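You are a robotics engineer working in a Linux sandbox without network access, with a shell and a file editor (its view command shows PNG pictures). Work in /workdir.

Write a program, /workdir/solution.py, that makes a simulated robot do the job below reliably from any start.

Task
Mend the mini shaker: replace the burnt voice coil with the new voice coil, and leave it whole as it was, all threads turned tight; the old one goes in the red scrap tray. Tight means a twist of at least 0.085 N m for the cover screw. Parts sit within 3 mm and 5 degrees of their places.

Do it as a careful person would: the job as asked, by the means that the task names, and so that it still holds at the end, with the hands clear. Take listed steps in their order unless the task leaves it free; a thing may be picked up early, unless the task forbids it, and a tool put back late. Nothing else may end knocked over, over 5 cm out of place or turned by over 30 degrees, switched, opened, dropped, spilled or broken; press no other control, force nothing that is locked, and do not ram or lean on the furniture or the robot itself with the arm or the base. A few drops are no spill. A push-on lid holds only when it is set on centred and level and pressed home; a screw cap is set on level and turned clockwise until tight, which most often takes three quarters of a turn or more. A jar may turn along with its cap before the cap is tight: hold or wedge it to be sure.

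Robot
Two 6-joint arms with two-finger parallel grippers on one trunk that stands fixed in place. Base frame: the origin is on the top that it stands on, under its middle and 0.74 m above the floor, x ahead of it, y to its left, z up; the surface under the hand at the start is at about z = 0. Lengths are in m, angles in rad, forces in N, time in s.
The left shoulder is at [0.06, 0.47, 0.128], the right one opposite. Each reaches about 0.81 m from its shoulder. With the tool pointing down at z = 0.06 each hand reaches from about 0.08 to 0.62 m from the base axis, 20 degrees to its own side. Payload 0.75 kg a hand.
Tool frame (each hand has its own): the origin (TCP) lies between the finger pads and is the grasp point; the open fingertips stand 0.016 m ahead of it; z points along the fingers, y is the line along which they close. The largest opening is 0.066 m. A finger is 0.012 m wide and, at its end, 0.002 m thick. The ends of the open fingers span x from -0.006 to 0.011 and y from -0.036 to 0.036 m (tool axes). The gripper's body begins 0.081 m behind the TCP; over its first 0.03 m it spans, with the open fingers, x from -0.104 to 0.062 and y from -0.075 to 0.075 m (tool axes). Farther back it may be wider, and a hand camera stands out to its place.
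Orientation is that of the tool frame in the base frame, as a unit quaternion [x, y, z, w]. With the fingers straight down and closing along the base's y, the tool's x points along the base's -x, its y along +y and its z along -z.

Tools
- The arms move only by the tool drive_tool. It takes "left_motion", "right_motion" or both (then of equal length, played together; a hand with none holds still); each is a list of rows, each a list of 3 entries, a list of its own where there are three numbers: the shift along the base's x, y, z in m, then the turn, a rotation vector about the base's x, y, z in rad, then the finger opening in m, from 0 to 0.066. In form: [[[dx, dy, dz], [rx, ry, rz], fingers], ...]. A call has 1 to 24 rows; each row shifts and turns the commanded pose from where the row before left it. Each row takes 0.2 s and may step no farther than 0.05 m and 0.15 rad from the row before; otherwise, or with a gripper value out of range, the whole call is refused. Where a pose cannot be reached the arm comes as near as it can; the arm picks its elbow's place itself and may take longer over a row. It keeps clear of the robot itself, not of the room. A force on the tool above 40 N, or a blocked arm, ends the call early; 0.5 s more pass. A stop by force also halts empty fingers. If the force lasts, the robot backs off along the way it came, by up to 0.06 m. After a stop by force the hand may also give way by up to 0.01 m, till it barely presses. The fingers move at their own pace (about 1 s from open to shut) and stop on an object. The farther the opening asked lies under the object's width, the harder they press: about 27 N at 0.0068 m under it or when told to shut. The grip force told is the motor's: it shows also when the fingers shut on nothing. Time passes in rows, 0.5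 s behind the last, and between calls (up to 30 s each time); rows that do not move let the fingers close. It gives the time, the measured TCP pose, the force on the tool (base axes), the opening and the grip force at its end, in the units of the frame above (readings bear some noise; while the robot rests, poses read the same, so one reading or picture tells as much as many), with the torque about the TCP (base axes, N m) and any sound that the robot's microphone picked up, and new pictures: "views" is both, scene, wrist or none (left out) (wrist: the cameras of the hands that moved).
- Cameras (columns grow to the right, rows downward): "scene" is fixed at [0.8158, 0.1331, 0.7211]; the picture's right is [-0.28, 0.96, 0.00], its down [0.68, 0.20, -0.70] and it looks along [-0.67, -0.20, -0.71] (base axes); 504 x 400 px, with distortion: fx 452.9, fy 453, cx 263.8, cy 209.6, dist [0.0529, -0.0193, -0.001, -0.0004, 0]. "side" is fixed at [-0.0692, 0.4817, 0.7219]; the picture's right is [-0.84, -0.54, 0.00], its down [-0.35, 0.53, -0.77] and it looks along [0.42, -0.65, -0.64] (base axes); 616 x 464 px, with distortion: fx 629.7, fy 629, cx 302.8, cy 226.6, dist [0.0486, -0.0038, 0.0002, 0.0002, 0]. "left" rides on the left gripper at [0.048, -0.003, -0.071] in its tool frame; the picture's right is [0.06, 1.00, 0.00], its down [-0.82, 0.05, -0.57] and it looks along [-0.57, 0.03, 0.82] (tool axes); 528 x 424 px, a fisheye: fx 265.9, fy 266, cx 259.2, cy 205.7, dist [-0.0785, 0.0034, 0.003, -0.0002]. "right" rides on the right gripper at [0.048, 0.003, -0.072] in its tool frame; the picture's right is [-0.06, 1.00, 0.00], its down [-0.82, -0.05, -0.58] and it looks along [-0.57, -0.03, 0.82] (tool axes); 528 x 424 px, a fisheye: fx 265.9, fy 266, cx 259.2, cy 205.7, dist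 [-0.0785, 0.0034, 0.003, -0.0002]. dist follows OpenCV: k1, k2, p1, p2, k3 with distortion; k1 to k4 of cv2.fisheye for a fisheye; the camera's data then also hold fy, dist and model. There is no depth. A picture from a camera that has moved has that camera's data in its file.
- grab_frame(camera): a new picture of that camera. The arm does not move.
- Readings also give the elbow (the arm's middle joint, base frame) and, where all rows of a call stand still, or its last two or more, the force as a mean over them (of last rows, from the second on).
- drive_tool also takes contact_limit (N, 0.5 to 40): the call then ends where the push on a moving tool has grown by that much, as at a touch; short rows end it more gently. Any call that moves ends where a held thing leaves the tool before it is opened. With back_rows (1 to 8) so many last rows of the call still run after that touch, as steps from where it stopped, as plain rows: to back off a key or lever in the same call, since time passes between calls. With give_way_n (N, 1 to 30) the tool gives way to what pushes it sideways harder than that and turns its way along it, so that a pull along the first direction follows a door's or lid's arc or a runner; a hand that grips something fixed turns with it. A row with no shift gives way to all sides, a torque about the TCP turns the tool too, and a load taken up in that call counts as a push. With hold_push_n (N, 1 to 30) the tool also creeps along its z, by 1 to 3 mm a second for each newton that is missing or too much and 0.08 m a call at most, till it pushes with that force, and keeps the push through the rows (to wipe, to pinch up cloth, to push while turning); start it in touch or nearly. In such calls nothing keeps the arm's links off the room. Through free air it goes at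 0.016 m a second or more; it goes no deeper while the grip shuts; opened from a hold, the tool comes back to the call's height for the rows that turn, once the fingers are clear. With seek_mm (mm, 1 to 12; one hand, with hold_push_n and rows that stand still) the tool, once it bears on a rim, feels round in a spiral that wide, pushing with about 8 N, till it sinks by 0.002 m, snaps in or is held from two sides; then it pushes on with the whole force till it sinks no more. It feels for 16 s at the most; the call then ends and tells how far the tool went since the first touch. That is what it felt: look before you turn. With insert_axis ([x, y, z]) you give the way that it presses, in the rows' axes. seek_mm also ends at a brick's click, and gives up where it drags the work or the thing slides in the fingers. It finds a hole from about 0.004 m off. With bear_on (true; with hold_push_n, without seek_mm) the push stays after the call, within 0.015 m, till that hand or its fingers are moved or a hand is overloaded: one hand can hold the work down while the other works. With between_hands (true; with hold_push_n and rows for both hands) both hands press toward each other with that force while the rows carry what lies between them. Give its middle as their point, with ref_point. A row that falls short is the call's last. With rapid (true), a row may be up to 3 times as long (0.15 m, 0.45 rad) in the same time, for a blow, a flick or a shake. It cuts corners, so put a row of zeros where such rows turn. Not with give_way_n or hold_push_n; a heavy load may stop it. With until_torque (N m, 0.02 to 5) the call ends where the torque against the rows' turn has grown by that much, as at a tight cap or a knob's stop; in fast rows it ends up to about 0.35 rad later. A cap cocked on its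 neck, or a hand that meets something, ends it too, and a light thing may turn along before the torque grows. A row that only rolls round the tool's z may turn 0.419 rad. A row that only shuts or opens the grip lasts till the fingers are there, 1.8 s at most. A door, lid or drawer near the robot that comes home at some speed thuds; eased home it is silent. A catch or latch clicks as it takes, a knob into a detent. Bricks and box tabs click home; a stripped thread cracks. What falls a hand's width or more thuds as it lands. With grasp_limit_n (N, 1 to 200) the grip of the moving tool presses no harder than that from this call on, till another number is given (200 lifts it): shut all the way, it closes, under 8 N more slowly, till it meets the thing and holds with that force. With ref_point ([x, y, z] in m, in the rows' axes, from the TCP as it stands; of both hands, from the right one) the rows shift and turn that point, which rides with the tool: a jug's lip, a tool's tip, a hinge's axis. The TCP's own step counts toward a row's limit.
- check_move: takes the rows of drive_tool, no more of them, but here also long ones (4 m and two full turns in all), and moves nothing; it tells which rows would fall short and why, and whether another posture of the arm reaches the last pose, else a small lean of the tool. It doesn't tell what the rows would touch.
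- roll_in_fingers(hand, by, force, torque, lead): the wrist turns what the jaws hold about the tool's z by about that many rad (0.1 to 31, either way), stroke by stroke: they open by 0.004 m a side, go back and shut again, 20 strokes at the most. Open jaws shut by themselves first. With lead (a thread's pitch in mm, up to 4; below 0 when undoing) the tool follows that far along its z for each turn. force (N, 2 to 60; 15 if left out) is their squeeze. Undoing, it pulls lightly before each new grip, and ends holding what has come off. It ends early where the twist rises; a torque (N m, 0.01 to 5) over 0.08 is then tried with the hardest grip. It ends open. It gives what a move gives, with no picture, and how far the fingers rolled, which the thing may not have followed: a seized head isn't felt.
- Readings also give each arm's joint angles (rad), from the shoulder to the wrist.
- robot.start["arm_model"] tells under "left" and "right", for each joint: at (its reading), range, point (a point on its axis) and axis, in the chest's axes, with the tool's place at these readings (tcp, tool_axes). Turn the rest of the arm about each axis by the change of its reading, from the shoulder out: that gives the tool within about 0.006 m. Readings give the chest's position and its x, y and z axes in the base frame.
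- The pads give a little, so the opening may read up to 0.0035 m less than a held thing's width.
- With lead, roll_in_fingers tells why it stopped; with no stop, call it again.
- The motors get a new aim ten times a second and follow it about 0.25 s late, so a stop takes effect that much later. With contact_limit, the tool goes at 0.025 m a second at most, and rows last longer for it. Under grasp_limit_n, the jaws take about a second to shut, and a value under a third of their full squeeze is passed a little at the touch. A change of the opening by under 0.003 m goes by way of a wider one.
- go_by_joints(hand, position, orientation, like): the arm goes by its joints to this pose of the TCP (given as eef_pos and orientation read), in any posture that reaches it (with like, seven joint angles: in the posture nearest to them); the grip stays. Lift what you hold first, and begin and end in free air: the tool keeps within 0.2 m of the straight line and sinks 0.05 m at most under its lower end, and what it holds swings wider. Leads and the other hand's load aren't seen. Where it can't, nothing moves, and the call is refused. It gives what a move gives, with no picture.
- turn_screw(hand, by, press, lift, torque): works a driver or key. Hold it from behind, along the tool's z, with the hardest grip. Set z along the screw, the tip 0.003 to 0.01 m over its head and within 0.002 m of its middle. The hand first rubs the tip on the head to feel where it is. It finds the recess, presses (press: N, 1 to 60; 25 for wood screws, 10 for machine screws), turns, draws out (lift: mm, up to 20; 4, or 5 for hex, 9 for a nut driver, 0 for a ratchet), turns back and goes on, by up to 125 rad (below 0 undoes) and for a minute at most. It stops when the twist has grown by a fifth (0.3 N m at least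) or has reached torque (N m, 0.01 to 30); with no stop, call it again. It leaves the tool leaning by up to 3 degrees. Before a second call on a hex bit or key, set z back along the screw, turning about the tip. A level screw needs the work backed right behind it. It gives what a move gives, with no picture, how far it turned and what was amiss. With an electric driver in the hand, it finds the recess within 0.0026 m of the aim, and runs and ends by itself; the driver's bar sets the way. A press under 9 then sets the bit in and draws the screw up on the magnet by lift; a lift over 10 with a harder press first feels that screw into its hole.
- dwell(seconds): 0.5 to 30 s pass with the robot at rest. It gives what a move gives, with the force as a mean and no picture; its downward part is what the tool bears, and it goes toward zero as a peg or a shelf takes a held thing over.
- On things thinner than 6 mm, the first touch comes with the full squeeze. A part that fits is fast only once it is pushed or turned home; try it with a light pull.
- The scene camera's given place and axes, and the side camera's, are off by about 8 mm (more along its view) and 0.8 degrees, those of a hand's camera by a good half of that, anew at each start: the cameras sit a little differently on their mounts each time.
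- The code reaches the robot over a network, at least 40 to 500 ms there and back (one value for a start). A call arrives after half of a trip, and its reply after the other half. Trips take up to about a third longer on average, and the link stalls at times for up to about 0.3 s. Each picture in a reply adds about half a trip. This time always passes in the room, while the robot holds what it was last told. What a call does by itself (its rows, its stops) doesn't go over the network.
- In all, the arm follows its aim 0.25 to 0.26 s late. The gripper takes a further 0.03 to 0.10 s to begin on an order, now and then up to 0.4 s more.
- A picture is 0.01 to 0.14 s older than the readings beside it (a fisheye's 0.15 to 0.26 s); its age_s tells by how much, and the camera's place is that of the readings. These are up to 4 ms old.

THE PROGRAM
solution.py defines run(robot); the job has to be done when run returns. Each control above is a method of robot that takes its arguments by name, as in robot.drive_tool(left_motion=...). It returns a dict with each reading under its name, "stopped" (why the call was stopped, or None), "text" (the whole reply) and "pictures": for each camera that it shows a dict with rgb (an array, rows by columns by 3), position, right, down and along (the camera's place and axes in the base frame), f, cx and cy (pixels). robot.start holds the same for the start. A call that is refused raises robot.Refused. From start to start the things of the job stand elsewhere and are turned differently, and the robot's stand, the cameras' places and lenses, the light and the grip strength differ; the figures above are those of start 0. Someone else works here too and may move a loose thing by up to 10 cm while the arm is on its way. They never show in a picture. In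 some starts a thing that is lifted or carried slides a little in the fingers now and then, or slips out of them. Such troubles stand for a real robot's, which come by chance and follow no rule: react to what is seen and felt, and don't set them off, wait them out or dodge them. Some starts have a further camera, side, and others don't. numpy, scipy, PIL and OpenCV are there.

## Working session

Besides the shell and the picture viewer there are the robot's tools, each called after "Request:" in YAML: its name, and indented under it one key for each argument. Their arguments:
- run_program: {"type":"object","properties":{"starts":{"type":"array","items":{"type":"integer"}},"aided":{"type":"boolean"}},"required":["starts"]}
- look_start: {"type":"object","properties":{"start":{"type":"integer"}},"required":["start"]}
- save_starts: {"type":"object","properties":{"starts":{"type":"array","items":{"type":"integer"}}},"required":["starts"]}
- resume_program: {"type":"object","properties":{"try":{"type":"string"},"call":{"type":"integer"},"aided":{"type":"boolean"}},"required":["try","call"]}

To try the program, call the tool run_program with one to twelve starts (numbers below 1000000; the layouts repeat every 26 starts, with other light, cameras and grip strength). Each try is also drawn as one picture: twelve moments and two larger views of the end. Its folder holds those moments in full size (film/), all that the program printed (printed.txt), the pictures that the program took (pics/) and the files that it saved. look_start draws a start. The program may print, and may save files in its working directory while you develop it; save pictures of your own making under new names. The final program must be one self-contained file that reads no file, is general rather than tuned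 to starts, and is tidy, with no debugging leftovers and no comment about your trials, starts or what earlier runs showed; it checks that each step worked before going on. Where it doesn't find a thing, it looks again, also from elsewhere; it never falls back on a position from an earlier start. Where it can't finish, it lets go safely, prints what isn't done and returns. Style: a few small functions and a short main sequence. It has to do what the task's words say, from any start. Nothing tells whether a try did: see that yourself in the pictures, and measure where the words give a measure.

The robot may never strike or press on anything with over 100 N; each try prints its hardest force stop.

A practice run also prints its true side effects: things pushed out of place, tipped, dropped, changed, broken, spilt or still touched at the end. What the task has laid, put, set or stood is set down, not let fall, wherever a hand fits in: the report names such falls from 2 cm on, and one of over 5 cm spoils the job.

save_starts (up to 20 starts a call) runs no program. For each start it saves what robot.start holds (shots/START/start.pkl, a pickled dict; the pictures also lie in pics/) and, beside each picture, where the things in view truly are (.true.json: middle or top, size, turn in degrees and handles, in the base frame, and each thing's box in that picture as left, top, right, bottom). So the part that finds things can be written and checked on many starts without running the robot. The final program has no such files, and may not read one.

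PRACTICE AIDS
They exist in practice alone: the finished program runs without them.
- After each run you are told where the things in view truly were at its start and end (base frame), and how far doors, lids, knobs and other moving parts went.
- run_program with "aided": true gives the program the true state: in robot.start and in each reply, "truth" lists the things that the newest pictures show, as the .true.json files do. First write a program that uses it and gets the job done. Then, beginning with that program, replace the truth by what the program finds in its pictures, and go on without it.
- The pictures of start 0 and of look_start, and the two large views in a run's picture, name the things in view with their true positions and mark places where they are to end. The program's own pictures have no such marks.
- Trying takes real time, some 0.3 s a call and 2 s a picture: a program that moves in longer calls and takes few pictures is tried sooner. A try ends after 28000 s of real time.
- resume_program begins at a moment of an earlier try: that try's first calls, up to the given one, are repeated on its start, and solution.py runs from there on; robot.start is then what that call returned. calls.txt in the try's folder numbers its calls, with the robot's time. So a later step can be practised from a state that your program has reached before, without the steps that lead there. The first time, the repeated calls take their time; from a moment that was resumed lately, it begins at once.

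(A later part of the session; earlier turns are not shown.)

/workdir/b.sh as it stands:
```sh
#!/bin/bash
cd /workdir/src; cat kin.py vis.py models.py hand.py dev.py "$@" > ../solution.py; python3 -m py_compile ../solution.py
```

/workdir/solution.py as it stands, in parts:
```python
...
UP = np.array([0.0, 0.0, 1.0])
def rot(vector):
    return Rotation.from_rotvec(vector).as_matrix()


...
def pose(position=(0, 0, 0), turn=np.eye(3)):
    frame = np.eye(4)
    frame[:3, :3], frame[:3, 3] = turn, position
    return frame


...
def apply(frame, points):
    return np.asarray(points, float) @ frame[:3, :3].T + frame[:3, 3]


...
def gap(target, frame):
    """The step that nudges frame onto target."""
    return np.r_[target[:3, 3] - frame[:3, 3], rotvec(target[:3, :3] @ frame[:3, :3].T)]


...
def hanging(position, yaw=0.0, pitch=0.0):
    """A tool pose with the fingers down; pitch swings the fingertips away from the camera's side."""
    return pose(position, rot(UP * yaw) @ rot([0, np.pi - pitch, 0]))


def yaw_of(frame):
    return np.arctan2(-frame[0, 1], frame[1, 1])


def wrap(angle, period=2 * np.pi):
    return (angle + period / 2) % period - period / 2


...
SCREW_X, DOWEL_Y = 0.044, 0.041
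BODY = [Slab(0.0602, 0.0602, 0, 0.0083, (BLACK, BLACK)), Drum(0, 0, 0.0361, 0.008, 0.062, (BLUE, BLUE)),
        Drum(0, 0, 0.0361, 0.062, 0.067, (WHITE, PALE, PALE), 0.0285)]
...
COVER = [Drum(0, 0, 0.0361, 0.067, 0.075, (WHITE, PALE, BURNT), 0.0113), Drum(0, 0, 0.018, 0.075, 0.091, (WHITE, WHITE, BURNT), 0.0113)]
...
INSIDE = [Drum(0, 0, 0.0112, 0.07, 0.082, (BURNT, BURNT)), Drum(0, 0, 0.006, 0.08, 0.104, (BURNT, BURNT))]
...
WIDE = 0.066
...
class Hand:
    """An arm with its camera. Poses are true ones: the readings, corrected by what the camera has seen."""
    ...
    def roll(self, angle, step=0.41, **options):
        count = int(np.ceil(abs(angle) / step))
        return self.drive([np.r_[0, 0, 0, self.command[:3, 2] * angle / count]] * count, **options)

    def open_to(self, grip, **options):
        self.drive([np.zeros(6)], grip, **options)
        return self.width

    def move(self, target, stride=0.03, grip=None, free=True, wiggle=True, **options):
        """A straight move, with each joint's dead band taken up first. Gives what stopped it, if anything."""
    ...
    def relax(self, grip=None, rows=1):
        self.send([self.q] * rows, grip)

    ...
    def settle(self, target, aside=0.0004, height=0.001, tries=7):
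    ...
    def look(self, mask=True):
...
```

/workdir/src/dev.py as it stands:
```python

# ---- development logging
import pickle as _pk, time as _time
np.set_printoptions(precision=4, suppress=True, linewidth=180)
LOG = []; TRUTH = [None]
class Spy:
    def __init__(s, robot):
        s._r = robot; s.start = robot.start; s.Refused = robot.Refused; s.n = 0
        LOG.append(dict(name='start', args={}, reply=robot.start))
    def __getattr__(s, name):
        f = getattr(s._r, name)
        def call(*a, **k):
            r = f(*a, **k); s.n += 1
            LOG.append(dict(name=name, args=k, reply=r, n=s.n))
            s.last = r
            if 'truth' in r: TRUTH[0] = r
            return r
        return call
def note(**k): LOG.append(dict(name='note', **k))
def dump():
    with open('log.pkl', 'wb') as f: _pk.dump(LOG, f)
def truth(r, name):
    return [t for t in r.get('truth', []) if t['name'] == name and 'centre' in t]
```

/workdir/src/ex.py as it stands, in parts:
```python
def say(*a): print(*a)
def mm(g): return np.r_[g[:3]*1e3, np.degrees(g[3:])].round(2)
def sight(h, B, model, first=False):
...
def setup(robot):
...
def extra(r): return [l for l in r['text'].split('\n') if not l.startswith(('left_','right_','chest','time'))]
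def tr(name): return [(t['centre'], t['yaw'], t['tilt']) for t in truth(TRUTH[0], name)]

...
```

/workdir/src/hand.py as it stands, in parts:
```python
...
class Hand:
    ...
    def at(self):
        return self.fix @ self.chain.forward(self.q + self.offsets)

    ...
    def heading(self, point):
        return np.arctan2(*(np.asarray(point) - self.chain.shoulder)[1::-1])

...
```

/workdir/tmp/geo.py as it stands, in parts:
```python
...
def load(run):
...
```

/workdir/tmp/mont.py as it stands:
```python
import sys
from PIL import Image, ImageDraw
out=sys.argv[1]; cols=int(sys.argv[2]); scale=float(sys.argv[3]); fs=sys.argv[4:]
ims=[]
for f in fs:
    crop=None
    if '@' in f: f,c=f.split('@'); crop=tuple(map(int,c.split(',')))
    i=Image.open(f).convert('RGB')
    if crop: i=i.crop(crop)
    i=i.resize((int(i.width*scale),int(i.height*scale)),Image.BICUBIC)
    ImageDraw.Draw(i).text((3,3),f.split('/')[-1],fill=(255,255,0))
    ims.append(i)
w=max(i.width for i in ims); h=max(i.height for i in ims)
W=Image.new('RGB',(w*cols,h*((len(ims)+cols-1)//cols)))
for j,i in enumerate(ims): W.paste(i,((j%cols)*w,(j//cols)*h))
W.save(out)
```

View /workdir/tmp/m.png

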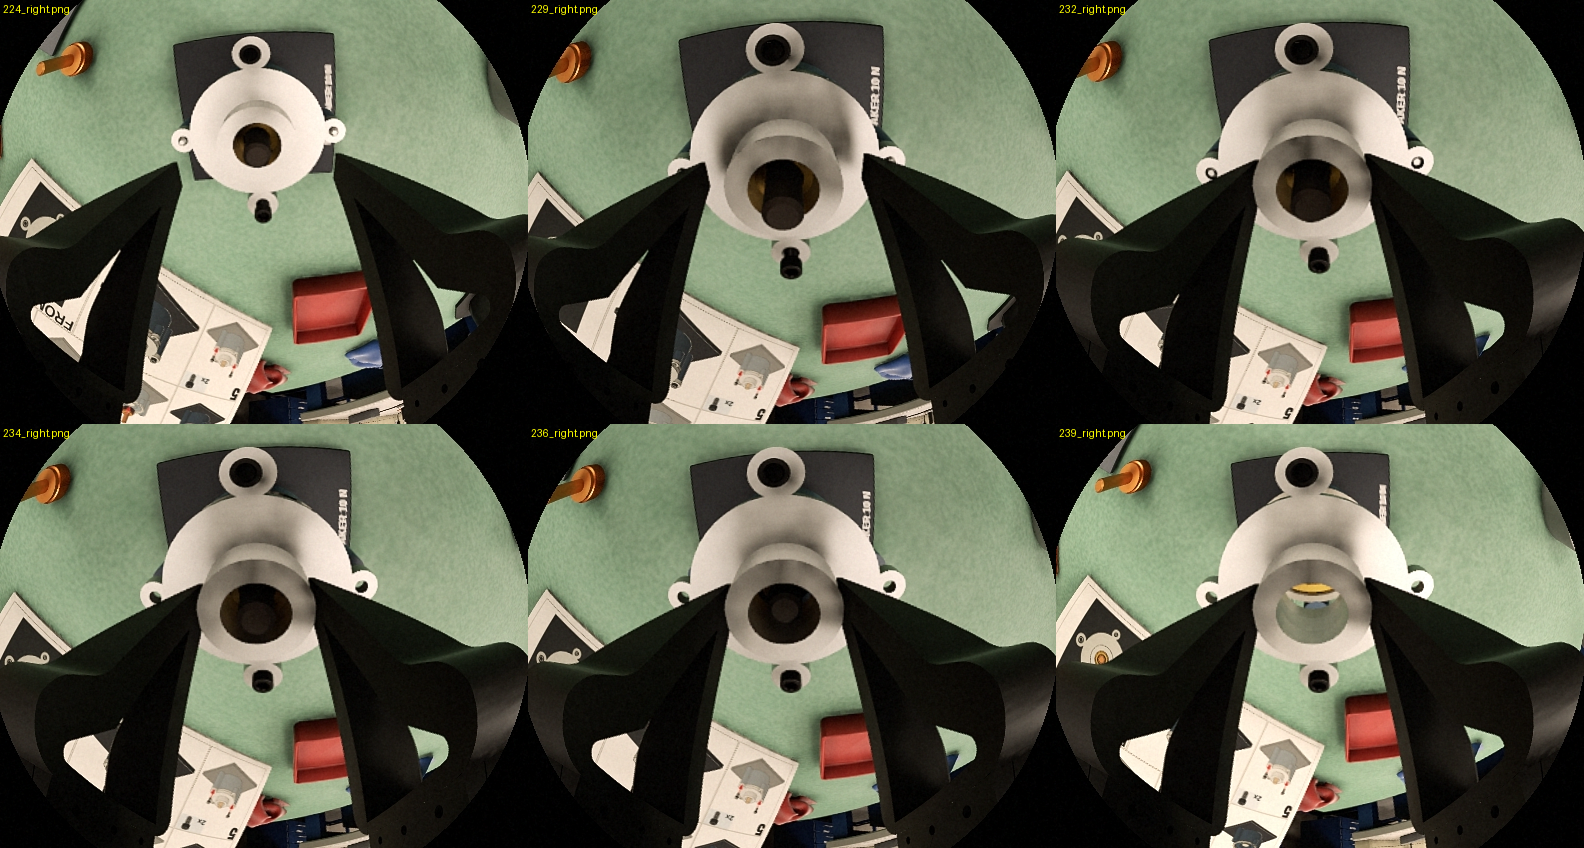

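```bash
cd /workdir && ls -l --time-style=full-iso runs/012_start4/ solution.py | cut -c30-
cat >> src/ex.py <<'EOF'
def undo_all(a, B, hd):
    M = BODY+COVER+INSIDE
    for s in (1,-1):
        S = apply(B, [s*SCREW_X, 0, 0])
        y0 = hd - 2.7; rise = 0
        a.move(hanging(S+[0,0,.135], hd), grip=0.018); sight(a, B, M)
        T = hanging(S+[0,0,.105], y0); a.move(T); a.settle(T); sight(a, B, M)
        for k in range(9):
            T = hanging(S+[0,0,.0925+rise], y0)
            a.settle(T, .0007, .0013); a.open_to(0); a.roll(-5.4); a.open_to(0.018)
            rise = min(rise+.00086, .006)
            if k < 8: a.roll(5.4)
        a.move(pose([0,0,.04]) @ a.at)
def keep(robot, tag, **k):
    hands = [v for v in k.values() if isinstance(v, Hand)]
    st = {n: ({x: y for x, y in v.__dict__.items() if x not in ('robot','chain','reply')} if isinstance(v, Hand) else v) for n, v in k.items()}
    st['_start'] = {x: y for x, y in START[0].items() if x != 'truth'}
    _pk.dump(st, open(f'state_{tag}.pkl', 'wb')); say('kept', tag, 'at call', robot.n)
def back(robot, path):
    st = _pk.load(open(path, 'rb')); real = robot.start; robot.start = START[0] = st.pop('_start')
    for n, v in st.items():
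        if isinstance(v, dict) and 'offsets' in v:
            h = Hand(robot, v['side']); h.__dict__.update(v); st[n] = h
    return st
EOF
sed -i 's/^LOG = \[\]; TRUTH = \[None\]/LOG = []; TRUTH = [None]; START = [None]/; s/s.n = 0$/s.n = 0; START[0] = robot.start/' src/dev.py
cat > src/e6.py <<'EOF'
def run(robot):
    robot = Spy(robot)
    try:
        a, o, B, hd = setup(robot); M = BODY+COVER+INSIDE
        undo_all(a, B, hd)
        c = B[:3,3]; yaw = yaw_of(B); yaw = hd + wrap(yaw - hd, np.pi)
        a.move(hanging(c+[0,0,.14], yaw), grip=.055); sight(a, B, M)
        T = hanging(c+[0,0,.096], yaw); a.move(T, .01); a.settle(T); sight(a, B, M)
        say('cover w', a.open_to(0))
        a.move(pose([0,0,.02]) @ T, .005); a.move(pose([0,0,.06]) @ T, .01)
        P = np.array([.21,-.26,0])
        a.move(hanging(P+[0,0,.15], yaw)); a.move(hanging(P+[0,0,.05], yaw)); a.look()
        for z in (.040,.035,.032,.030,.028,.026):
            T = hanging(P+[0,0,z], yaw); a.move(T, .003, free=z>.036)
            say(z, mm(gap(a.at, T)), a.force, (a.slack*1e3).round())
        a.look(); say(tr('cover screw'), tr('shaker cover'))
        a.relax(); a.open_to(.055); a.look(); say(tr('cover screw'), tr('shaker cover'))
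        a.move(hanging(P+[0,0,.08], yaw), .01); a.look(); a.move(hanging(P+[0,0,.17], yaw), grip=WIDE)
        a.move(hanging(c+[0,0,.17], yaw))
        keep(robot, 'open', a=a, o=o, B=B, hd=hd, P=P, yaw=yaw)
        for dy, z, off, pitch in [(0,.17,0,0),(0,.14,0,0),(0,.125,.02,0),(1.2,.13,.02,0),(2.2,.13,.02,0),(-1.2,.13,.02,0),(-2.2,.13,.02,0),(-1,.14,-.03,-.4),(0,.14,-.02,-.5),(1,.14,-.03,-.4),(0,.14,.04,0)]:
            d = rot(UP*(hd+dy)) @ [off,0,z]
            try: a.move(hanging(c+d, hd+dy, pitch)); a.relax(); a.look()
            except Trouble as e: say(e)
    finally: dump()
EOF
./b.sh ex.py e6.py
```

```text
9 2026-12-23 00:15:01.131764005 +0000 solution.py



4473 1970-01-01 00:00:00.000000000 +0000 calls.txt
4096 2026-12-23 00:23:33.055741015 +0000 film
4745 1970-01-01 00:00:00.000000000 +0000 film.png
4662 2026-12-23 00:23:00.863742461 +0000 log.pkl
4096 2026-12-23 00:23:00.803834691 +0000 pics
6045 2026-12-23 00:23:00.823742463 +0000 printed.txt
1199 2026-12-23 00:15:17.565826126 +0000 solution.py
```

Request:
run_program:
  starts: [4]
  aided: true

```text
start 4: the program ran to its end; ended at 334 s after 204 calls; force stops 0; side effects: none; picture: runs/013_start4/film.png
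truly, at the start (base frame, m): mini shaker body middle [0.286, -0.109, 0.038], turned -123.0 degrees; new voice coil middle [0.375, -0.261, 0.031], turned -23.0 degrees; flexure ring middle [0.286, -0.109, 0.072], turned -123.0 degrees; shaker cover middle [0.286, -0.109, 0.079], turned -123.0 degrees; cover screw middle [0.31, -0.072, 0.07], turned -123.0 degrees; cover screw middle [0.262, -0.146, 0.07], turned -123.0 degrees; burnt voice coil middle [0.286, -0.109, 0.074], turned -123.0 degrees; red scrap tray top [0.365, 0.165, 0.004], turned -121.0 degrees; red scrap tray middle [0.365, 0.165, 0.015], turned -121.0 degrees; t-handle hex key middle [0.376, -0.424, 0.059], turned 14.0 degrees; spares board middle [0.347, -0.39, 0.02], turned -76.0 degrees; shaker leaflet middle [0.587, -0.033, 0.133], turned -82.0 degrees; orange t-shirt middle [0.621, -0.427, 0.03], its own corners (two of the hem, then the upper outer ends) [[0.589, -0.438, 0.009], [0.614, -0.445, 0.001], [0.679, -0.513, 0.001], [0.594, -0.327, 0.002]], the middle of its top edge [0.664, -0.41, 0.002], 22% lying open; red shop towel middle [0.62, 0.306, 0.023], its own corners [[0.692, 0.294, 0.011], [0.677, 0.224, 0.001], [0.648, 0.249, 0.02], [0.576, 0.405, 0.001]], 21% lying open; blue shop towel middle [0.35, 0.438, 0.016], its own corners [[0.361, 0.476, 0.001], [0.429, 0.432, 0.019], [0.403, 0.453, 0.019], [0.229, 0.484, 0.001]], 29% lying open; red lead middle [0.462, -0.571, 0.003]
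truly, at the end (base frame, m): mini shaker body middle [0.286, -0.109, 0.038], turned -123.0 degrees; new voice coil middle [0.375, -0.261, 0.031], turned -23.0 degrees; flexure ring middle [0.286, -0.109, 0.072], turned -123.0 degrees; shaker cover middle [0.213, -0.261, 0.012], turned -122.0 degrees; cover screw middle [0.236, -0.224, 0.011], turned 106.0 degrees; cover screw middle [0.189, -0.298, 0.011], turned 124.0 degrees; burnt voice coil middle [0.286, -0.109, 0.074], turned -123.0 degrees; red scrap tray top [0.365, 0.165, 0.004], turned -121.0 degrees; blue shop towel middle [0.35, 0.438, 0.016], its own corners [[0.361, 0.476, 0.001], [0.429, 0.432, 0.019], [0.403, 0.453, 0.019], [0.229, 0.484, 0.001]], 29% lying open; shaker leaflet middle [0.587, -0.033, 0.133], turned -82.0 degrees; red scrap tray middle [0.365, 0.165, 0.015], turned -121.0 degrees; spares board middle [0.347, -0.39, 0.02], turned -76.0 degrees; t-handle hex key middle [0.376, -0.424, 0.059], turned 14.0 degrees; red shop towel middle [0.62, 0.306, 0.023], its own corners [[0.692, 0.294, 0.011], [0.677, 0.224, 0.001], [0.648, 0.249, 0.02], [0.576, 0.405, 0.001]], 21% lying open
after jump [ -2.5609  -5.7021 -13.9968   1.8749  -3.9367  -5.7798]
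mount 1.0 [-2.99  1.15  5.86  0.23 -0.36 -0.06]
  sight share 0.98 [-0.36 -5.14  1.6   0.67  3.92  0.89]
  sight share 0.74 [ 0.8  -0.11  0.3  -0.14  0.22  0.05]
  sight share 1.00 [ 0.19  0.9  -0.8   0.29 -0.52 -0.02]
  sight share 0.99 [-1.12  0.11  0.48  0.09  0.21 -0.08]
  sight share 0.78 [ 0.56  1.12 -0.08  0.4  -0.6  -0.02]
  sight share 0.95 [ 0.31 -1.2   0.06 -0.52  0.71  0.07]
  sight share 0.84 [-0.05 -0.05  0.32 -0.06  0.04 -0.29]
cover w 0.0355
0.04 [-0.87 -0.29 -1.76 -0.12  0.04 -0.2 ] [-1.1 -0.2  0.2] [-1. 12.  6.  0.  0.  0.]
0.035 [-0.39  0.19  0.18  0.03 -0.08  0.3 ] [-1.8 -0.9  0.1] [-3. 13.  5.  1.  1.  2.]
0.032 [ 1.16  0.39  0.47  0.16 -0.16  0.15] [1.8 0.4 2.9] [ 1. 12.  7.  1.  2.  4.]
0.03 [ 1.09  0.93  1.05  0.14 -0.2  -0.1 ] [1.4 2.3 8.1] [ 1. 13.  9.  2. -1. -3.]
0.028 [ 1.09  1.02  2.88  0.28 -0.29  0.02] [-2.1 -2.7 13. ] [ 1. 19. 10.  2. -5. -1.]
0.026 [ 0.95  1.09  4.73  0.34 -0.35 -0.05] [-2.2 -4.5 20.5] [  0.  25.  11.   2. -11.  -3.]
[([0.236, -0.224, 0.011], 106.0, 0), ([0.189, -0.298, 0.011], 124.0, 0)] [([0.213, -0.261, 0.012], -123.0, 0)]
[([0.236, -0.224, 0.011], 106.0, 0), ([0.189, -0.298, 0.011], 124.0, 0)] [([0.213, -0.261, 0.012], -122.0, 0)]
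kept open at call 180
the right hand can't reach [ 0.306 -0.113  0.13 ]
the right hand can't reach [ 0.293 -0.128  0.13 ]
the right hand can't reach [ 0.256 -0.109  0.14 ]
```

```bash
cd /workdir; python3 tmp/mont.py tmp/m.png 3 1.0 $(ls runs/013_start4/pics/*_right.png | tail -15 | head -12)
```

```text
(no output)
```

View /workdir/tmp/m.png

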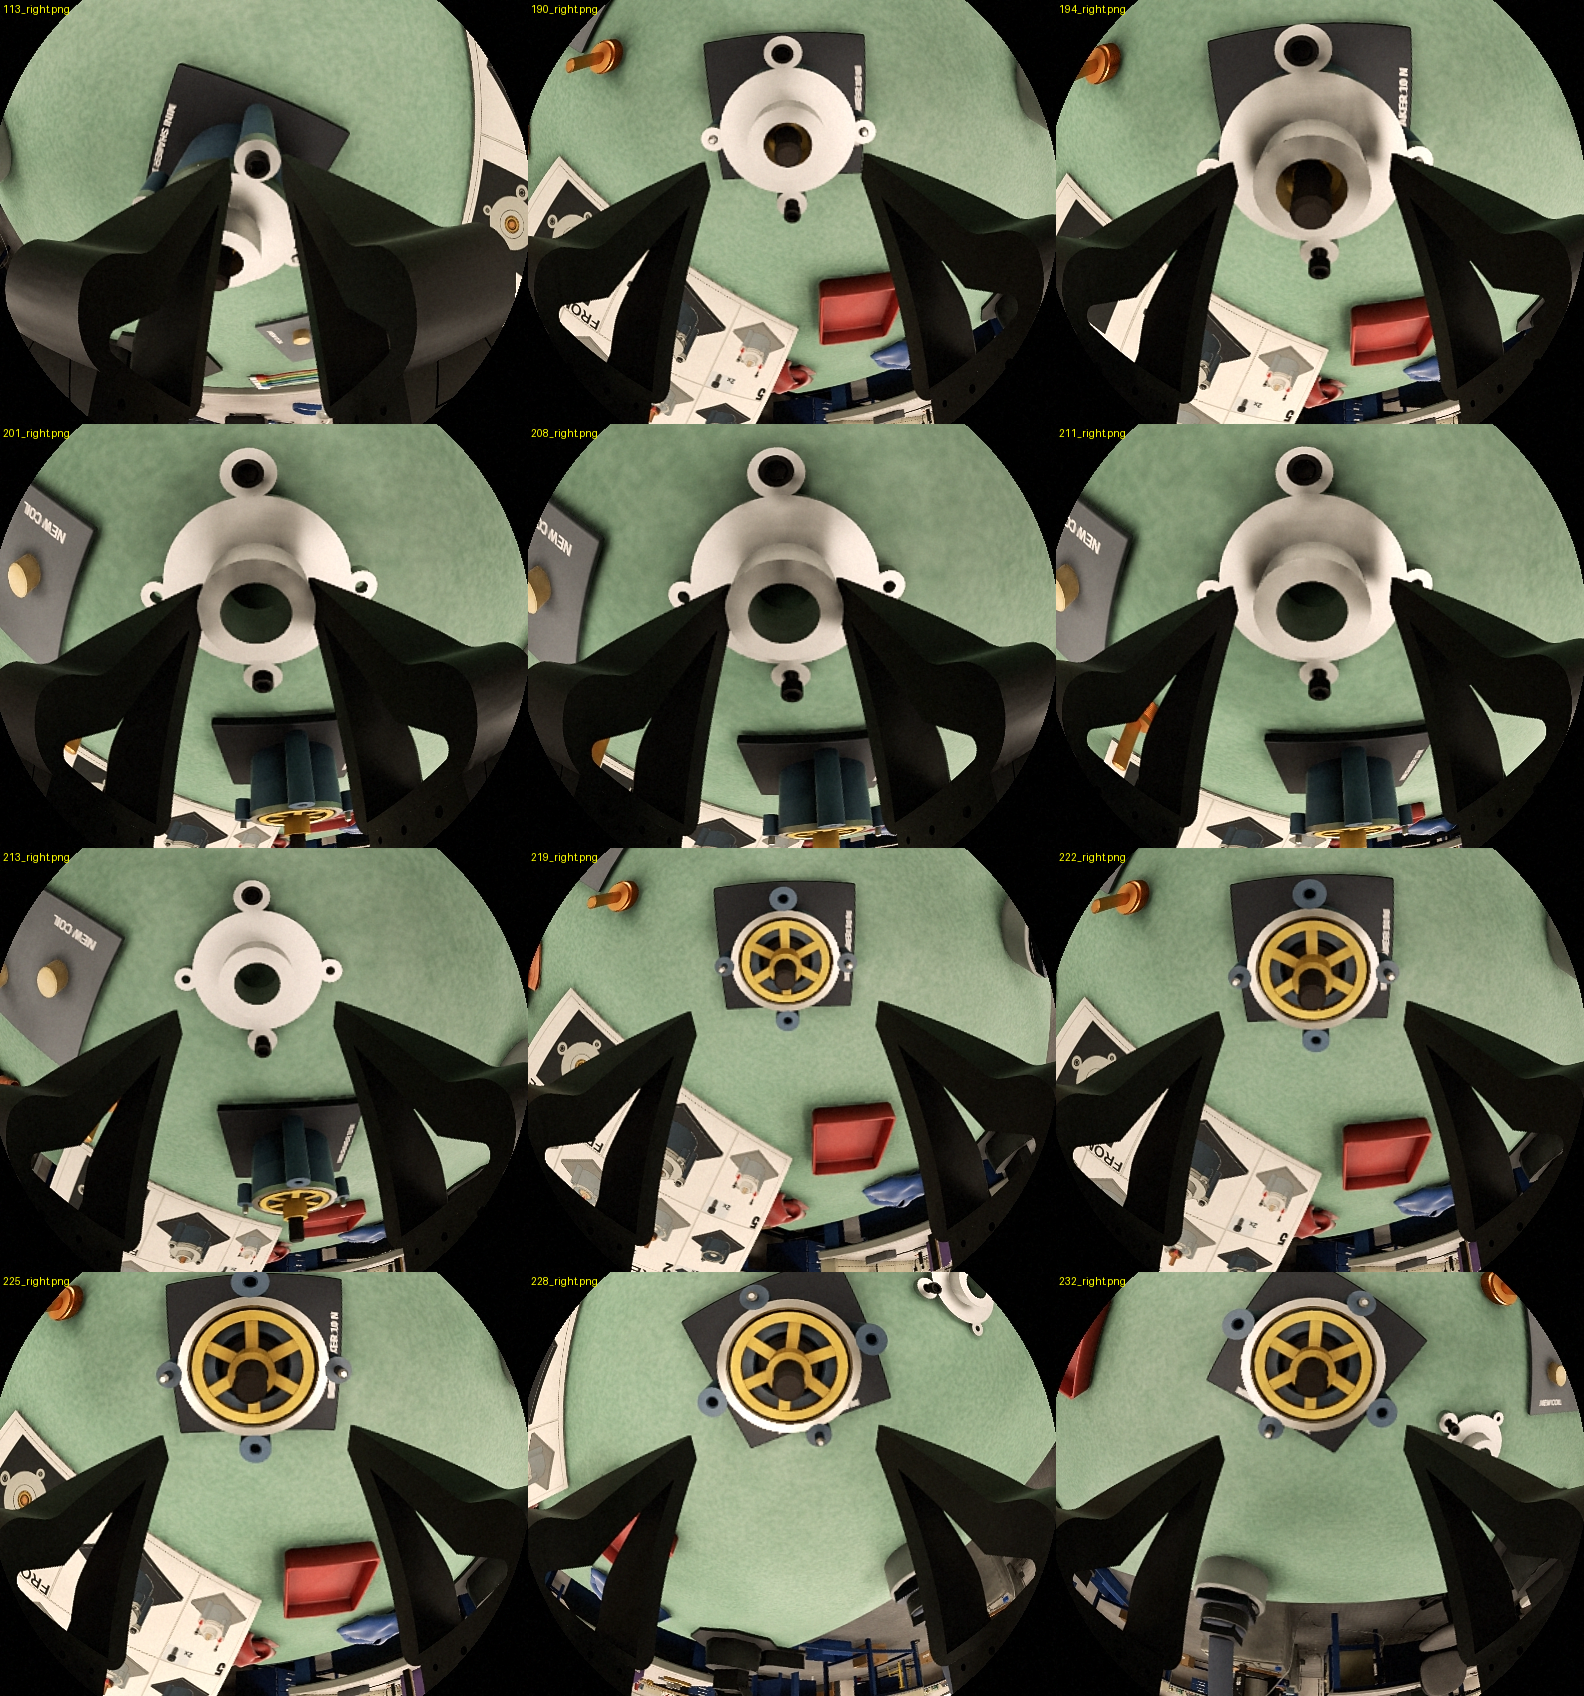

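```bash
cd /workdir && for d in runs/*; do s=$(stat -c %Y $d/solution.py); e=$(stat -c %Y $d/printed.txt); f=$(stat -c %Y $d/film); echo $d start $(date -d @$s +%T) real $((e-s)) film +$((f-e)) calls $(wc -l < $d/calls.txt) simtime $(tail -1 $d/calls.txt | awk '{print $2}') pics $(ls $d/pics/*.png | wc -l); done; ls -l --time-style=full-iso runs/013_start4/pics/*_right.png | awk '{print $7,$9}' | cut -c1-8,19- | head -30; grep -n grab runs/013_start4/calls.txt | cut -d: -f2 | tr '\n' ';'
```

```text
runs/003_start0 start 23:10:24 real 26 film +5 calls 16 simtime 29.7 pics 19
runs/004_start1 start 23:13:25 real 30 film +66 calls 68 simtime 119.4 pics 40
runs/004_start14 start 23:13:26 real 26 film +55 calls 68 simtime 101.7 pics 40
runs/004_start4 start 23:13:26 real 0 film +86 calls 69 simtime 99.7 pics 41
runs/005_start4 start 23:24:13 real 101 film +29 calls 40 simtime 125.2 pics 13
runs/006_start4 start 23:27:25 real 2 film +61 calls 80 simtime 85.5 pics 4
runs/006_start7 start 23:27:24 real 3 film +60 calls 80 simtime 85.4 pics 4
runs/007_start4 start 23:29:40 real 2 film +94 calls 80 simtime 117.4 pics 4
runs/008_start4 start 00:02:05 real 24 film +22 calls 22 simtime 33.4 pics 8
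runs/009_start11 start 00:03:31 real 123 film +11 calls 160 simtime 264.1 pics 4
runs/010_start4 start 00:09:43 real 134 film +14 calls 117 simtime 163.1 pics 17
runs/011_start4 start 00:14:28 real 6 film +4 calls 5 simtime 6.0 pics 5
runs/012_start4 start 00:15:17 real 463 film +33 calls 202 simtime 328.7 pics 24
runs/013_start4 start 00:24:40 real 412 film +22 calls 204 simtime 333.8 pics 24
00:00:00 runs/013_start4/pics/000_right.png
00:00:00 runs/013_start4/pics/006_right.png
00:00:00 runs/013_start4/pics/007_right.png
00:00:00 runs/013_start4/pics/009_right.png
00:00:00 runs/013_start4/pics/022_right.png
00:00:00 runs/013_start4/pics/101_right.png
00:00:00 runs/013_start4/pics/113_right.png
00:00:00 runs/013_start4/pics/190_right.png
00:00:00 runs/013_start4/pics/194_right.png
00:00:00 runs/013_start4/pics/201_right.png
00:00:00 runs/013_start4/pics/208_right.png
00:00:00 runs/013_start4/pics/211_right.png
00:00:00 runs/013_start4/pics/213_right.png
00:00:00 runs/013_start4/pics/219_right.png
00:00:00 runs/013_start4/pics/222_right.png
00:00:00 runs/013_start4/pics/225_right.png
00:00:00 runs/013_start4/pics/228_right.png
00:00:00 runs/013_start4/pics/232_right.png
00:00:00 runs/013_start4/pics/235_right.png
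00:00:00 runs/013_start4/pics/238_right.png
00:00:00 runs/013_start4/pics/241_right.png
5 6.0 s grab_frame;6 6.2 s grab_frame;8 8.0 s grab_frame;18 24.8 s grab_frame;79 136.8 s grab_frame;89 152.1 s grab_frame;156 270.4 s grab_frame;160 275.2 s grab_frame;166 285.2 s grab_frame;173 294.9 s grab_frame;176 297.0 s grab_frame;178 299.3 s grab_frame;183 305.8 s grab_frame;186 308.3 s grab_frame;189 310.6 s grab_frame;192 314.9 s grab_frame;195 319.0 s grab_frame;198 325.3 s grab_frame;201 329.6 s grab_frame;204 333.8 s grab_frame;
```

```bash
cd /workdir && P=runs/013_start4/pics; python3 tmp/mont.py tmp/m.png 2 4 $P/225_right.png@155,0,355,200 $P/213_right.png@195,224,395,424 $P/235_right.png@160,100,360,300 $P/238_right.png@160,100,360,300; python3 tmp/mont.py tmp/m2.png 3 1 $P/235_right.png $P/238_right.png $P/241_right.png; cat tmp/geo.py | head -50
```

```text
import pickle,sys
exec(open('src/kin.py').read()+open('src/vis.py').read())
np.set_printoptions(precision=3, suppress=True, linewidth=200)
MAT=(.5,.65,.5); WH=(.9,.9,.9); WS=(.5,.6,.5); BK=(.17,.17,.17); BL=(.18,.25,.3); DK=(.2,.15,.1); GR=(.6,.6,.6)
G0=dict(ph=.06,pz=.008,R=.034,z=.075,ex=.044,er=.009,ez=.075,dy=.041,dr=.0065,dz=.075,br=.018,bz=.091,hr=.011,sr=.005,sz=.081,Rb=.034,dh=.003)
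def model(g):
    m=[Slab(g['ph'],g['ph'],0,g['pz'],(BK,BK)),Drum(0,0,g['Rb'],.008,.062,(BL,BL)),Drum(0,0,g['R'],.062,g['z'],(WH,WS)),
       Drum(0,0,g['br'],g['z'],g['bz'],(WH,WH,DK),g['hr']),Drum(0,0,.0105,.075,.082,(DK,DK)),Drum(0,0,.006,.08,.104,(DK,DK))]
    for s in (-1,1):
        m+=[Drum(s*g['ex'],0,g['er'],.067,g['ez'],(WH,WS)),Drum(s*g['ex'],0,.007,.008,.067,(BL,BL)),Drum(s*g['ex'],0,g['sr'],g['ez'],g['sz'],(BK,BK)),
            Drum(0,s*g['dy'],g['dr'],.067,g['dz'],(WH,WS)),Drum(0,s*g['dy'],.0055,.05,.067,(BL,BL))]
    return m
def darkmask(v):
    d=(v.rgb.max(2)<0.16).astype(np.uint8); d[v.hidden]=0
    d=cv2.morphologyEx(d,cv2.MORPH_OPEN,np.ones((3,3)))
    n,l=cv2.connectedComponents(d); k=set(l[330,60:470])-{0}
    m=np.isin(l,list(k)); m[:140]=False
    return ndimage.binary_dilation(m,iterations=3)
def fit(v,m,T,reaches=(16,10,6,3,2,2)):
    for reach in reaches:
        P,px,N,ch=outline(v,m,T,[],MAT)
        off,st=find_edges(v,px,N,ch,reach); ok=st>0.25
        P,tgt,N=P[ok],(px+off[:,None]*N)[ok],N[ok]
        f=lambda x:((v.pixels(apply(nudge(T,x*[1,1,1,10,10,10]),P))-tgt)*N).sum(1)
        s=least_squares(f,np.zeros(6),loss='cauchy',f_scale=max(.4,reach/6),x_scale=1e-3)
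        T=nudge(T,s.x*[1,1,1,10,10,10])
    return T,(P,tgt,N,s.fun)
def draw(v,pts,name,box=None,sc=4):
    im=cv2.resize((v.rgb[:,:,::-1]*255).astype(np.uint8),None,fx=sc,fy=sc,interpolation=cv2.INTER_CUBIC)
    for p,c in pts:
        for q in p: cv2.circle(im,tuple(np.round((q+.5)*sc-.5).astype(int)),1,c,-1)
    if box: im=im[box[1]*sc:box[3]*sc,box[0]*sc:box[2]*sc]
    cv2.imwrite(name,im)
def load(run):
    L=pickle.load(open(run+'/log.pkl','rb')); out=[]
    b=[t for t in L[0]['reply']['truth'] if t['name']=='mini shaker body'][0]
    B=upright(b['centre'][:2]+[0],np.radians(b['yaw']))
    for e in L[1:]:
        if e['name']!='note' and e['reply'].get('pictures'):
            for side,p in e['reply']['pictures'].items():
                out.append((side,p,e['reply']))
    return L[0]['reply'],B,out
if __name__=='__main__':
  res={}
  for run in sys.argv[1:]:
    st,B,pics=load(run); m=model(G0); corr=None; res[run]=[]
    for i,(side,p,r) in enumerate(pics):
        v=View(p); v.hidden|=darkmask(v)
        T=inv(v.told)@B
        w=(v.rgb.min(2)>0.62*np.percentile(v.rgb.min(2),99)/0.9+0.08).astype(np.uint8)
```

View /workdir/tmp/m.png

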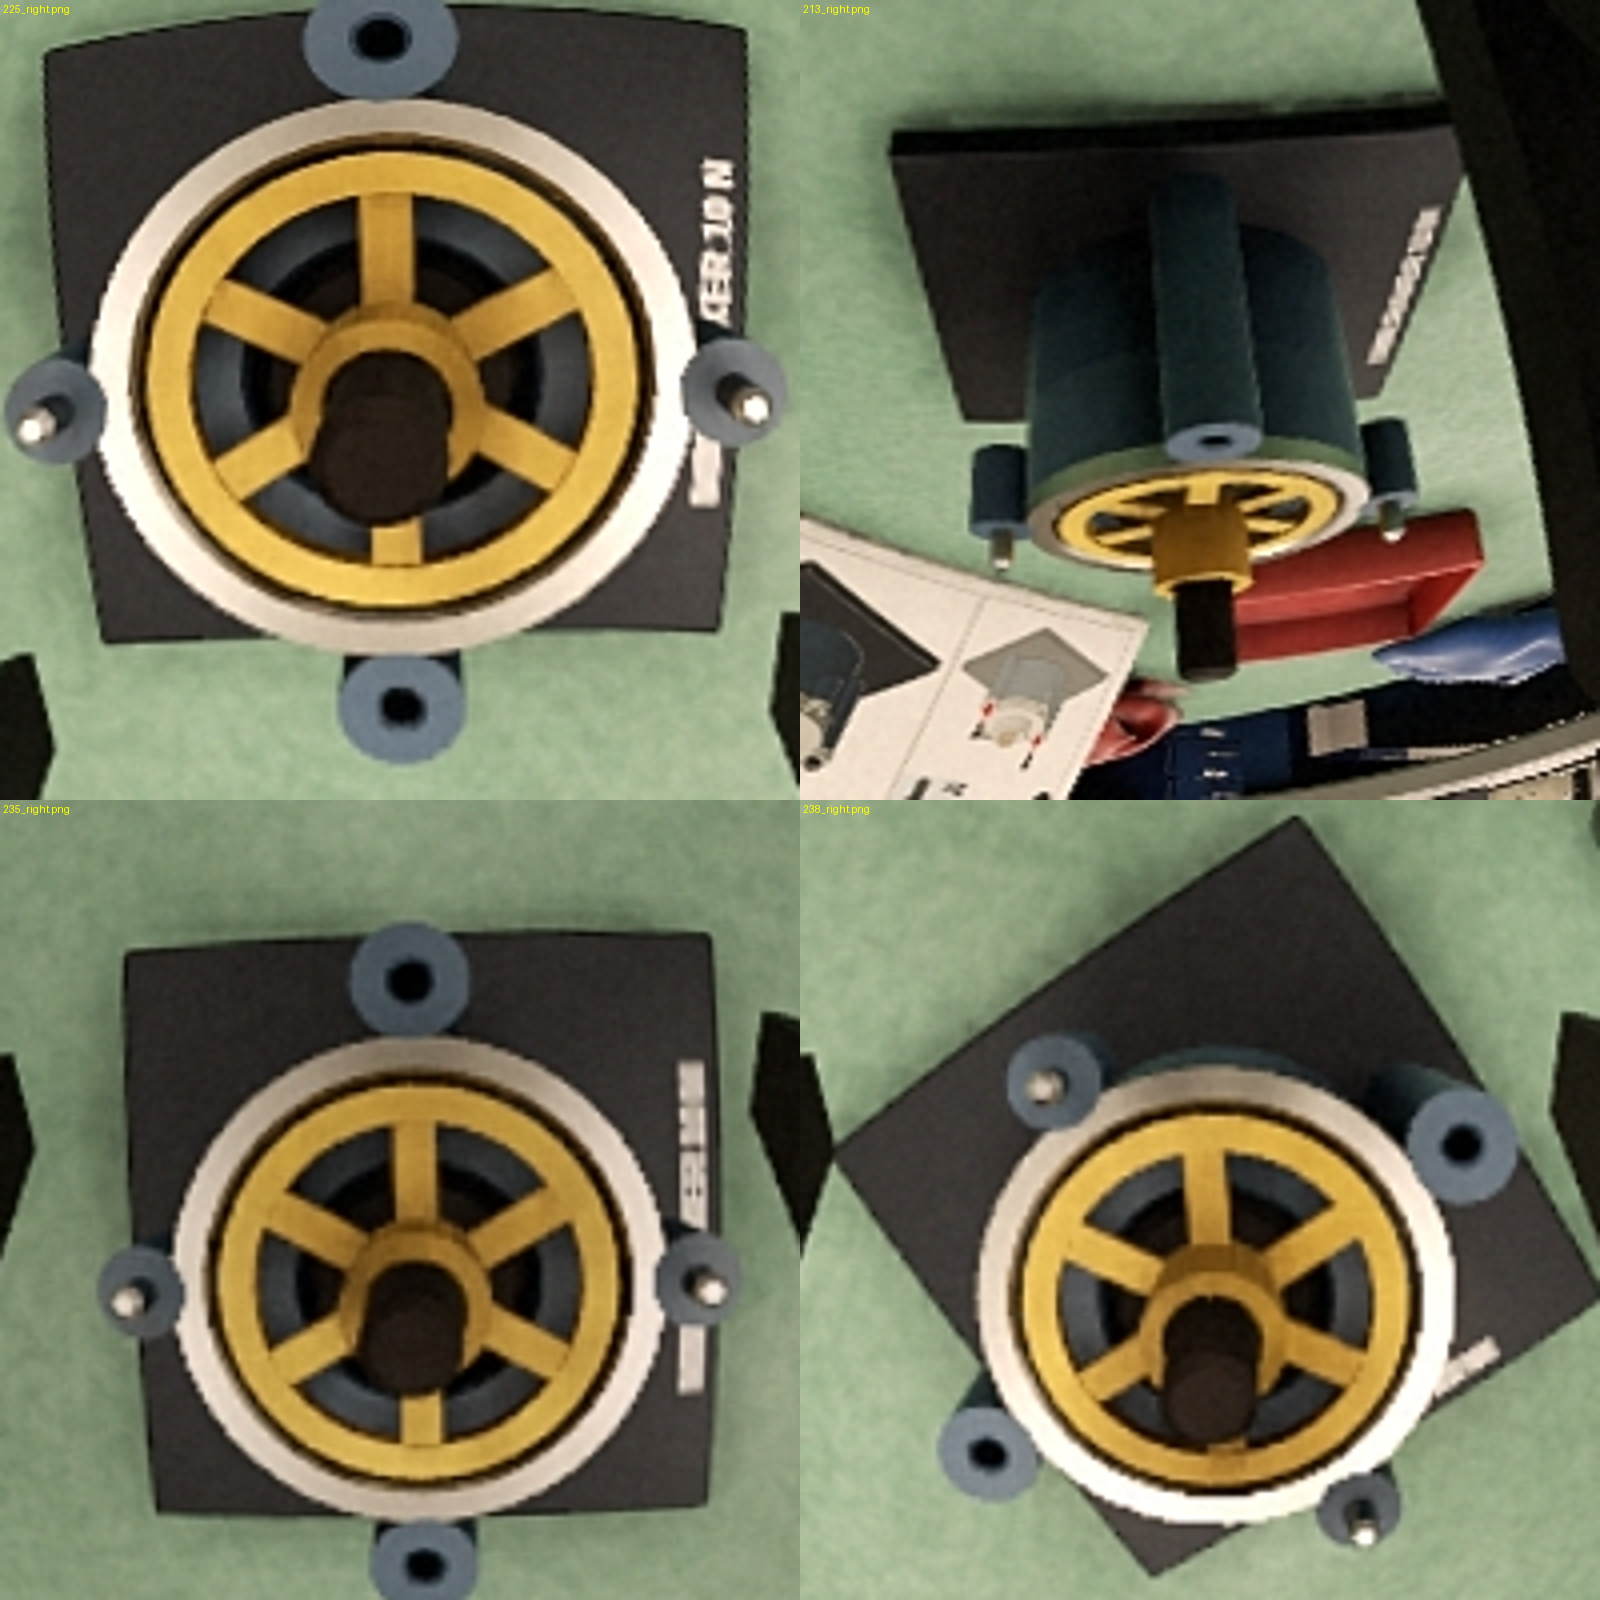

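```bash
cd /workdir && ls runs/013_start4/*.pkl && cat > src/e7.py <<'EOF'
def tour(a, c, hd, z, views):
    for dy, dz, off, pitch in views:
        d = rot(UP*(hd+dy)) @ [off,0,z+dz]
        try: a.move(hanging(c+d, hd+dy, pitch), .045); a.relax(); a.look()
        except Trouble as e: say(e)
def run(robot):
    robot = Spy(robot)
    try:
        S = back(robot, '/workdir/runs/013_start4/state_open.pkl'); a,B,hd,yaw = S['a'],S['B'],S['hd'],S['yaw']; c = B[:3,3]
        M = [BODY[0]] + BODY[3:5]
        a.move(hanging(c+[0,0,.13], yaw), grip=.036); sight(a, B, M)
        T = hanging(c+[0,0,.086], yaw); a.move(T, .01); a.settle(T); a.look()
        say('ring w', a.open_to(0), mm(gap(a.at,T)))
        for z in (.005,.02,.055):
            a.move(pose([0,0,z]) @ T, .005); a.look()
            say(z, mm(gap(a.at, T)), a.force, a.width, tr('flexure ring'), tr('burnt voice coil'), extra(a.reply)[1:])
        P = np.array([.39,-.06,0]); P = np.array([.26,.0,0]); y2 = a.heading(P)
        a.move(hanging(P+[0,0,.14], y2)); a.move(hanging(P+[0,0,.04], y2)); a.look()
        a.move(hanging(P+[0,0,.0225], y2), .004, free=False); say(a.at[:3,3], a.force); a.relax(); a.open_to(.036)
        a.move(hanging(P+[0,0,.05], y2), .01); a.look(); say(tr('flexure ring'))
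        a.move(hanging(P+[0,0,.16], y2), grip=WIDE)
        V = [(0,0,0,0),(1.2,0,.01,0),(0,.0,-.02,-.5),(0,.0,-.06,0)]
        tour(a, c, hd, .135, V)
        a.move(hanging(c+[0,0,.135], yaw), grip=.03); sight(a, B, M)
        T = hanging(c+[0,0,.095], yaw); a.move(T, .01); a.settle(T); a.look()
        say('coil w', a.open_to(0), mm(gap(a.at,T)))
        for z in (.005,.02,.055):
            a.move(pose([0,0,z]) @ T, .005); a.look()
            say(z, mm(gap(a.at, T)), a.force, a.width, tr('burnt voice coil'), extra(a.reply)[1:])
        Q = np.array([.40,-.15,0]); y3 = a.heading(Q)
        a.move(hanging(Q+[0,0,.15], y3)); a.move(hanging(Q+[0,0,.07], y3)); a.look()
        a.move(hanging(Q+[0,0,.051], y3), .004, free=False); say(a.at[:3,3], a.force); a.relax(); a.open_to(.036)
        a.move(hanging(Q+[0,0,.09], y3), .01); a.look(); say(tr('burnt voice coil'))
        a.move(hanging(Q+[0,0,.15], y3), grip=WIDE)
        a.move(hanging(c+[0,0,.15], hd))
        keep(robot, 'empty', a=a, o=S['o'], B=B, hd=hd, P=S['P'], yaw=yaw, R=P, y2=y2)
        tour(a, c, hd, .11, V+[(1.2,0,-.02,0),(-1,0,-.04,0)])
        N = np.array([.375,-.261,0]); a.move(hanging(N+[0,0,.15], a.heading(N)))
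        tour(a, N, a.heading(N), .09, [(0,0,0,0),(0,0,-.04,0),(0,-.02,-.06,0),(0,0,-.02,-.5)])
    finally: dump()
EOF
./b.sh ex.py e7.py
```

```text
runs/013_start4/log.pkl
runs/013_start4/state_open.pkl
```

Request:
resume_program:
  try: "013_start4"
  call: 180
  aided: true

```text
start 4: the program ran to its end; ended at 411 s after 88 calls; force stops 0; side effects: none; picture: runs/014_start4/film.png
truly, at the start (base frame, m): mini shaker body middle [0.286, -0.109, 0.038], turned -123.0 degrees; new voice coil middle [0.375, -0.261, 0.031], turned -23.0 degrees; flexure ring middle [0.286, -0.109, 0.072], turned -123.0 degrees; shaker cover middle [0.286, -0.109, 0.079], turned -123.0 degrees; cover screw middle [0.31, -0.072, 0.07], turned -123.0 degrees; cover screw middle [0.262, -0.146, 0.07], turned -123.0 degrees; burnt voice coil middle [0.286, -0.109, 0.074], turned -123.0 degrees; red scrap tray top [0.365, 0.165, 0.004], turned -121.0 degrees; red scrap tray middle [0.365, 0.165, 0.015], turned -121.0 degrees; t-handle hex key middle [0.376, -0.424, 0.059], turned 14.0 degrees; spares board middle [0.347, -0.39, 0.02], turned -76.0 degrees; shaker leaflet middle [0.587, -0.033, 0.133], turned -82.0 degrees; orange t-shirt middle [0.621, -0.427, 0.03], its own corners (two of the hem, then the upper outer ends) [[0.589, -0.438, 0.009], [0.614, -0.445, 0.001], [0.679, -0.513, 0.001], [0.594, -0.327, 0.002]], the middle of its top edge [0.664, -0.41, 0.002], 22% lying open; red shop towel middle [0.62, 0.306, 0.023], its own corners [[0.692, 0.294, 0.011], [0.677, 0.224, 0.001], [0.648, 0.249, 0.02], [0.576, 0.405, 0.001]], 21% lying open; blue shop towel middle [0.35, 0.438, 0.016], its own corners [[0.361, 0.476, 0.001], [0.429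, 0.432, 0.019], [0.403, 0.453, 0.019], [0.229, 0.484, 0.001]], 29% lying open; red lead middle [0.462, -0.571, 0.003]
truly, at the end (base frame, m): mini shaker body middle [0.286, -0.109, 0.038], turned -123.0 degrees; new voice coil middle [0.375, -0.261, 0.031], turned -23.0 degrees; flexure ring middle [0.26, 0.002, 0.01], turned -113.0 degrees; shaker cover middle [0.213, -0.261, 0.012], turned -122.0 degrees; cover screw middle [0.236, -0.224, 0.011], turned 106.0 degrees; cover screw middle [0.189, -0.298, 0.011], turned 124.0 degrees; burnt voice coil middle [0.4, -0.147, 0.031], turned -138.0 degrees; red scrap tray top [0.365, 0.165, 0.004], turned -121.0 degrees; spares board middle [0.347, -0.39, 0.02], turned -76.0 degrees; t-handle hex key middle [0.376, -0.424, 0.059], turned 14.0 degrees; blue shop towel middle [0.35, 0.438, 0.016], its own corners [[0.361, 0.476, 0.001], [0.429, 0.432, 0.019], [0.403, 0.453, 0.019], [0.229, 0.484, 0.001]], 29% lying open; orange t-shirt middle [0.621, -0.427, 0.03], its own corners (two of the hem, then the upper outer ends) [[0.589, -0.438, 0.009], [0.614, -0.445, 0.001], [0.679, -0.513, 0.001], [0.594, -0.327, 0.002]], the middle of its top edge [0.664, -0.41, 0.002], 22% lying open; shaker leaflet middle [0.587, -0.033, 0.133], turned -82.0 degrees; red lead middle [0.462, -0.571, 0.003]; red plug middle [0.219, -0.572, 0.007], turned 90.0 degrees; yellow lead middle [0.462, -0.595, 0.003]
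  sight share 0.68 [-0.03  0.51 -0.5  -0.12 -0.15  0.01]
ring w 0.0181 [-0.38  0.12  0.01 -0.19 -0.06  0.12]
0.005 [-0.54  1.25  7.39  0.36 -0.34  0.22] [ 2.2  4.1 -3.8] 0.0181 [([0.286, -0.108, 0.079], -123.0, 1)] [([0.286, -0.109, 0.074], -123.0, 1)] []
0.02 [-0.37  0.96 19.16 -0.06  0.08  0.07] [-0.3 -1.3 -7. ] 0.0181 [([0.286, -0.109, 0.091], -123.0, 0)] [([0.286, -0.109, 0.074], -123.0, 0)] []
0.055 [ 0.35  0.59 55.63  0.01  0.16  0.47] [ 1.3  3.5 -4.7] 0.0181 [([0.287, -0.109, 0.128], -123.0, 0)] [([0.286, -0.109, 0.074], -123.0, 0)] []
[0.2619 0.0008 0.024 ] [-1.7 -2.2  1.7]
[([0.26, 0.002, 0.01], -113.0, 0)]
  sight share 0.70 [-0.35  0.12 -0.18 -0.08 -0.04  0.31]
coil w 0.0107 [ 0.06 -0.01  0.11 -0.31 -0.38  0.14]
0.005 [-0.01  0.06  5.68 -0.18 -0.29  0.35] [ 1.2  2.8 -5.6] 0.0107 [([0.286, -0.11, 0.079], -123.0, 0)] []
0.02 [-0.01  0.33 20.47  0.11  0.08  0.09] [ 3.2  4.1 -3.9] 0.0107 [([0.286, -0.109, 0.094], -124.0, 1)] []
0.055 [-1.   -0.79 54.94  0.04  0.26 -0.19] [-1.  -1.4 -6.4] 0.0107 [([0.285, -0.111, 0.128], -124.0, 1)] []
[ 0.4001 -0.1488  0.0524] [6.  7.  8.3]
[([0.4, -0.147, 0.031], -138.0, 0)]
kept empty at call 57
```

```bash
cd /workdir; ls runs/014_start4/pics/*_right.png | wc -l; tail -3 runs/014_start4/calls.txt; grep -c . runs/014_start4/calls.txt; python3 tmp/mont.py tmp/m.png 5 0.62 $(ls runs/014_start4/pics/*_right.png | tail -30)
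```

```text
28
266 410.0 s drive_tool
267 410.8 s drive_tool
268 410.9 s grab_frame
268
```

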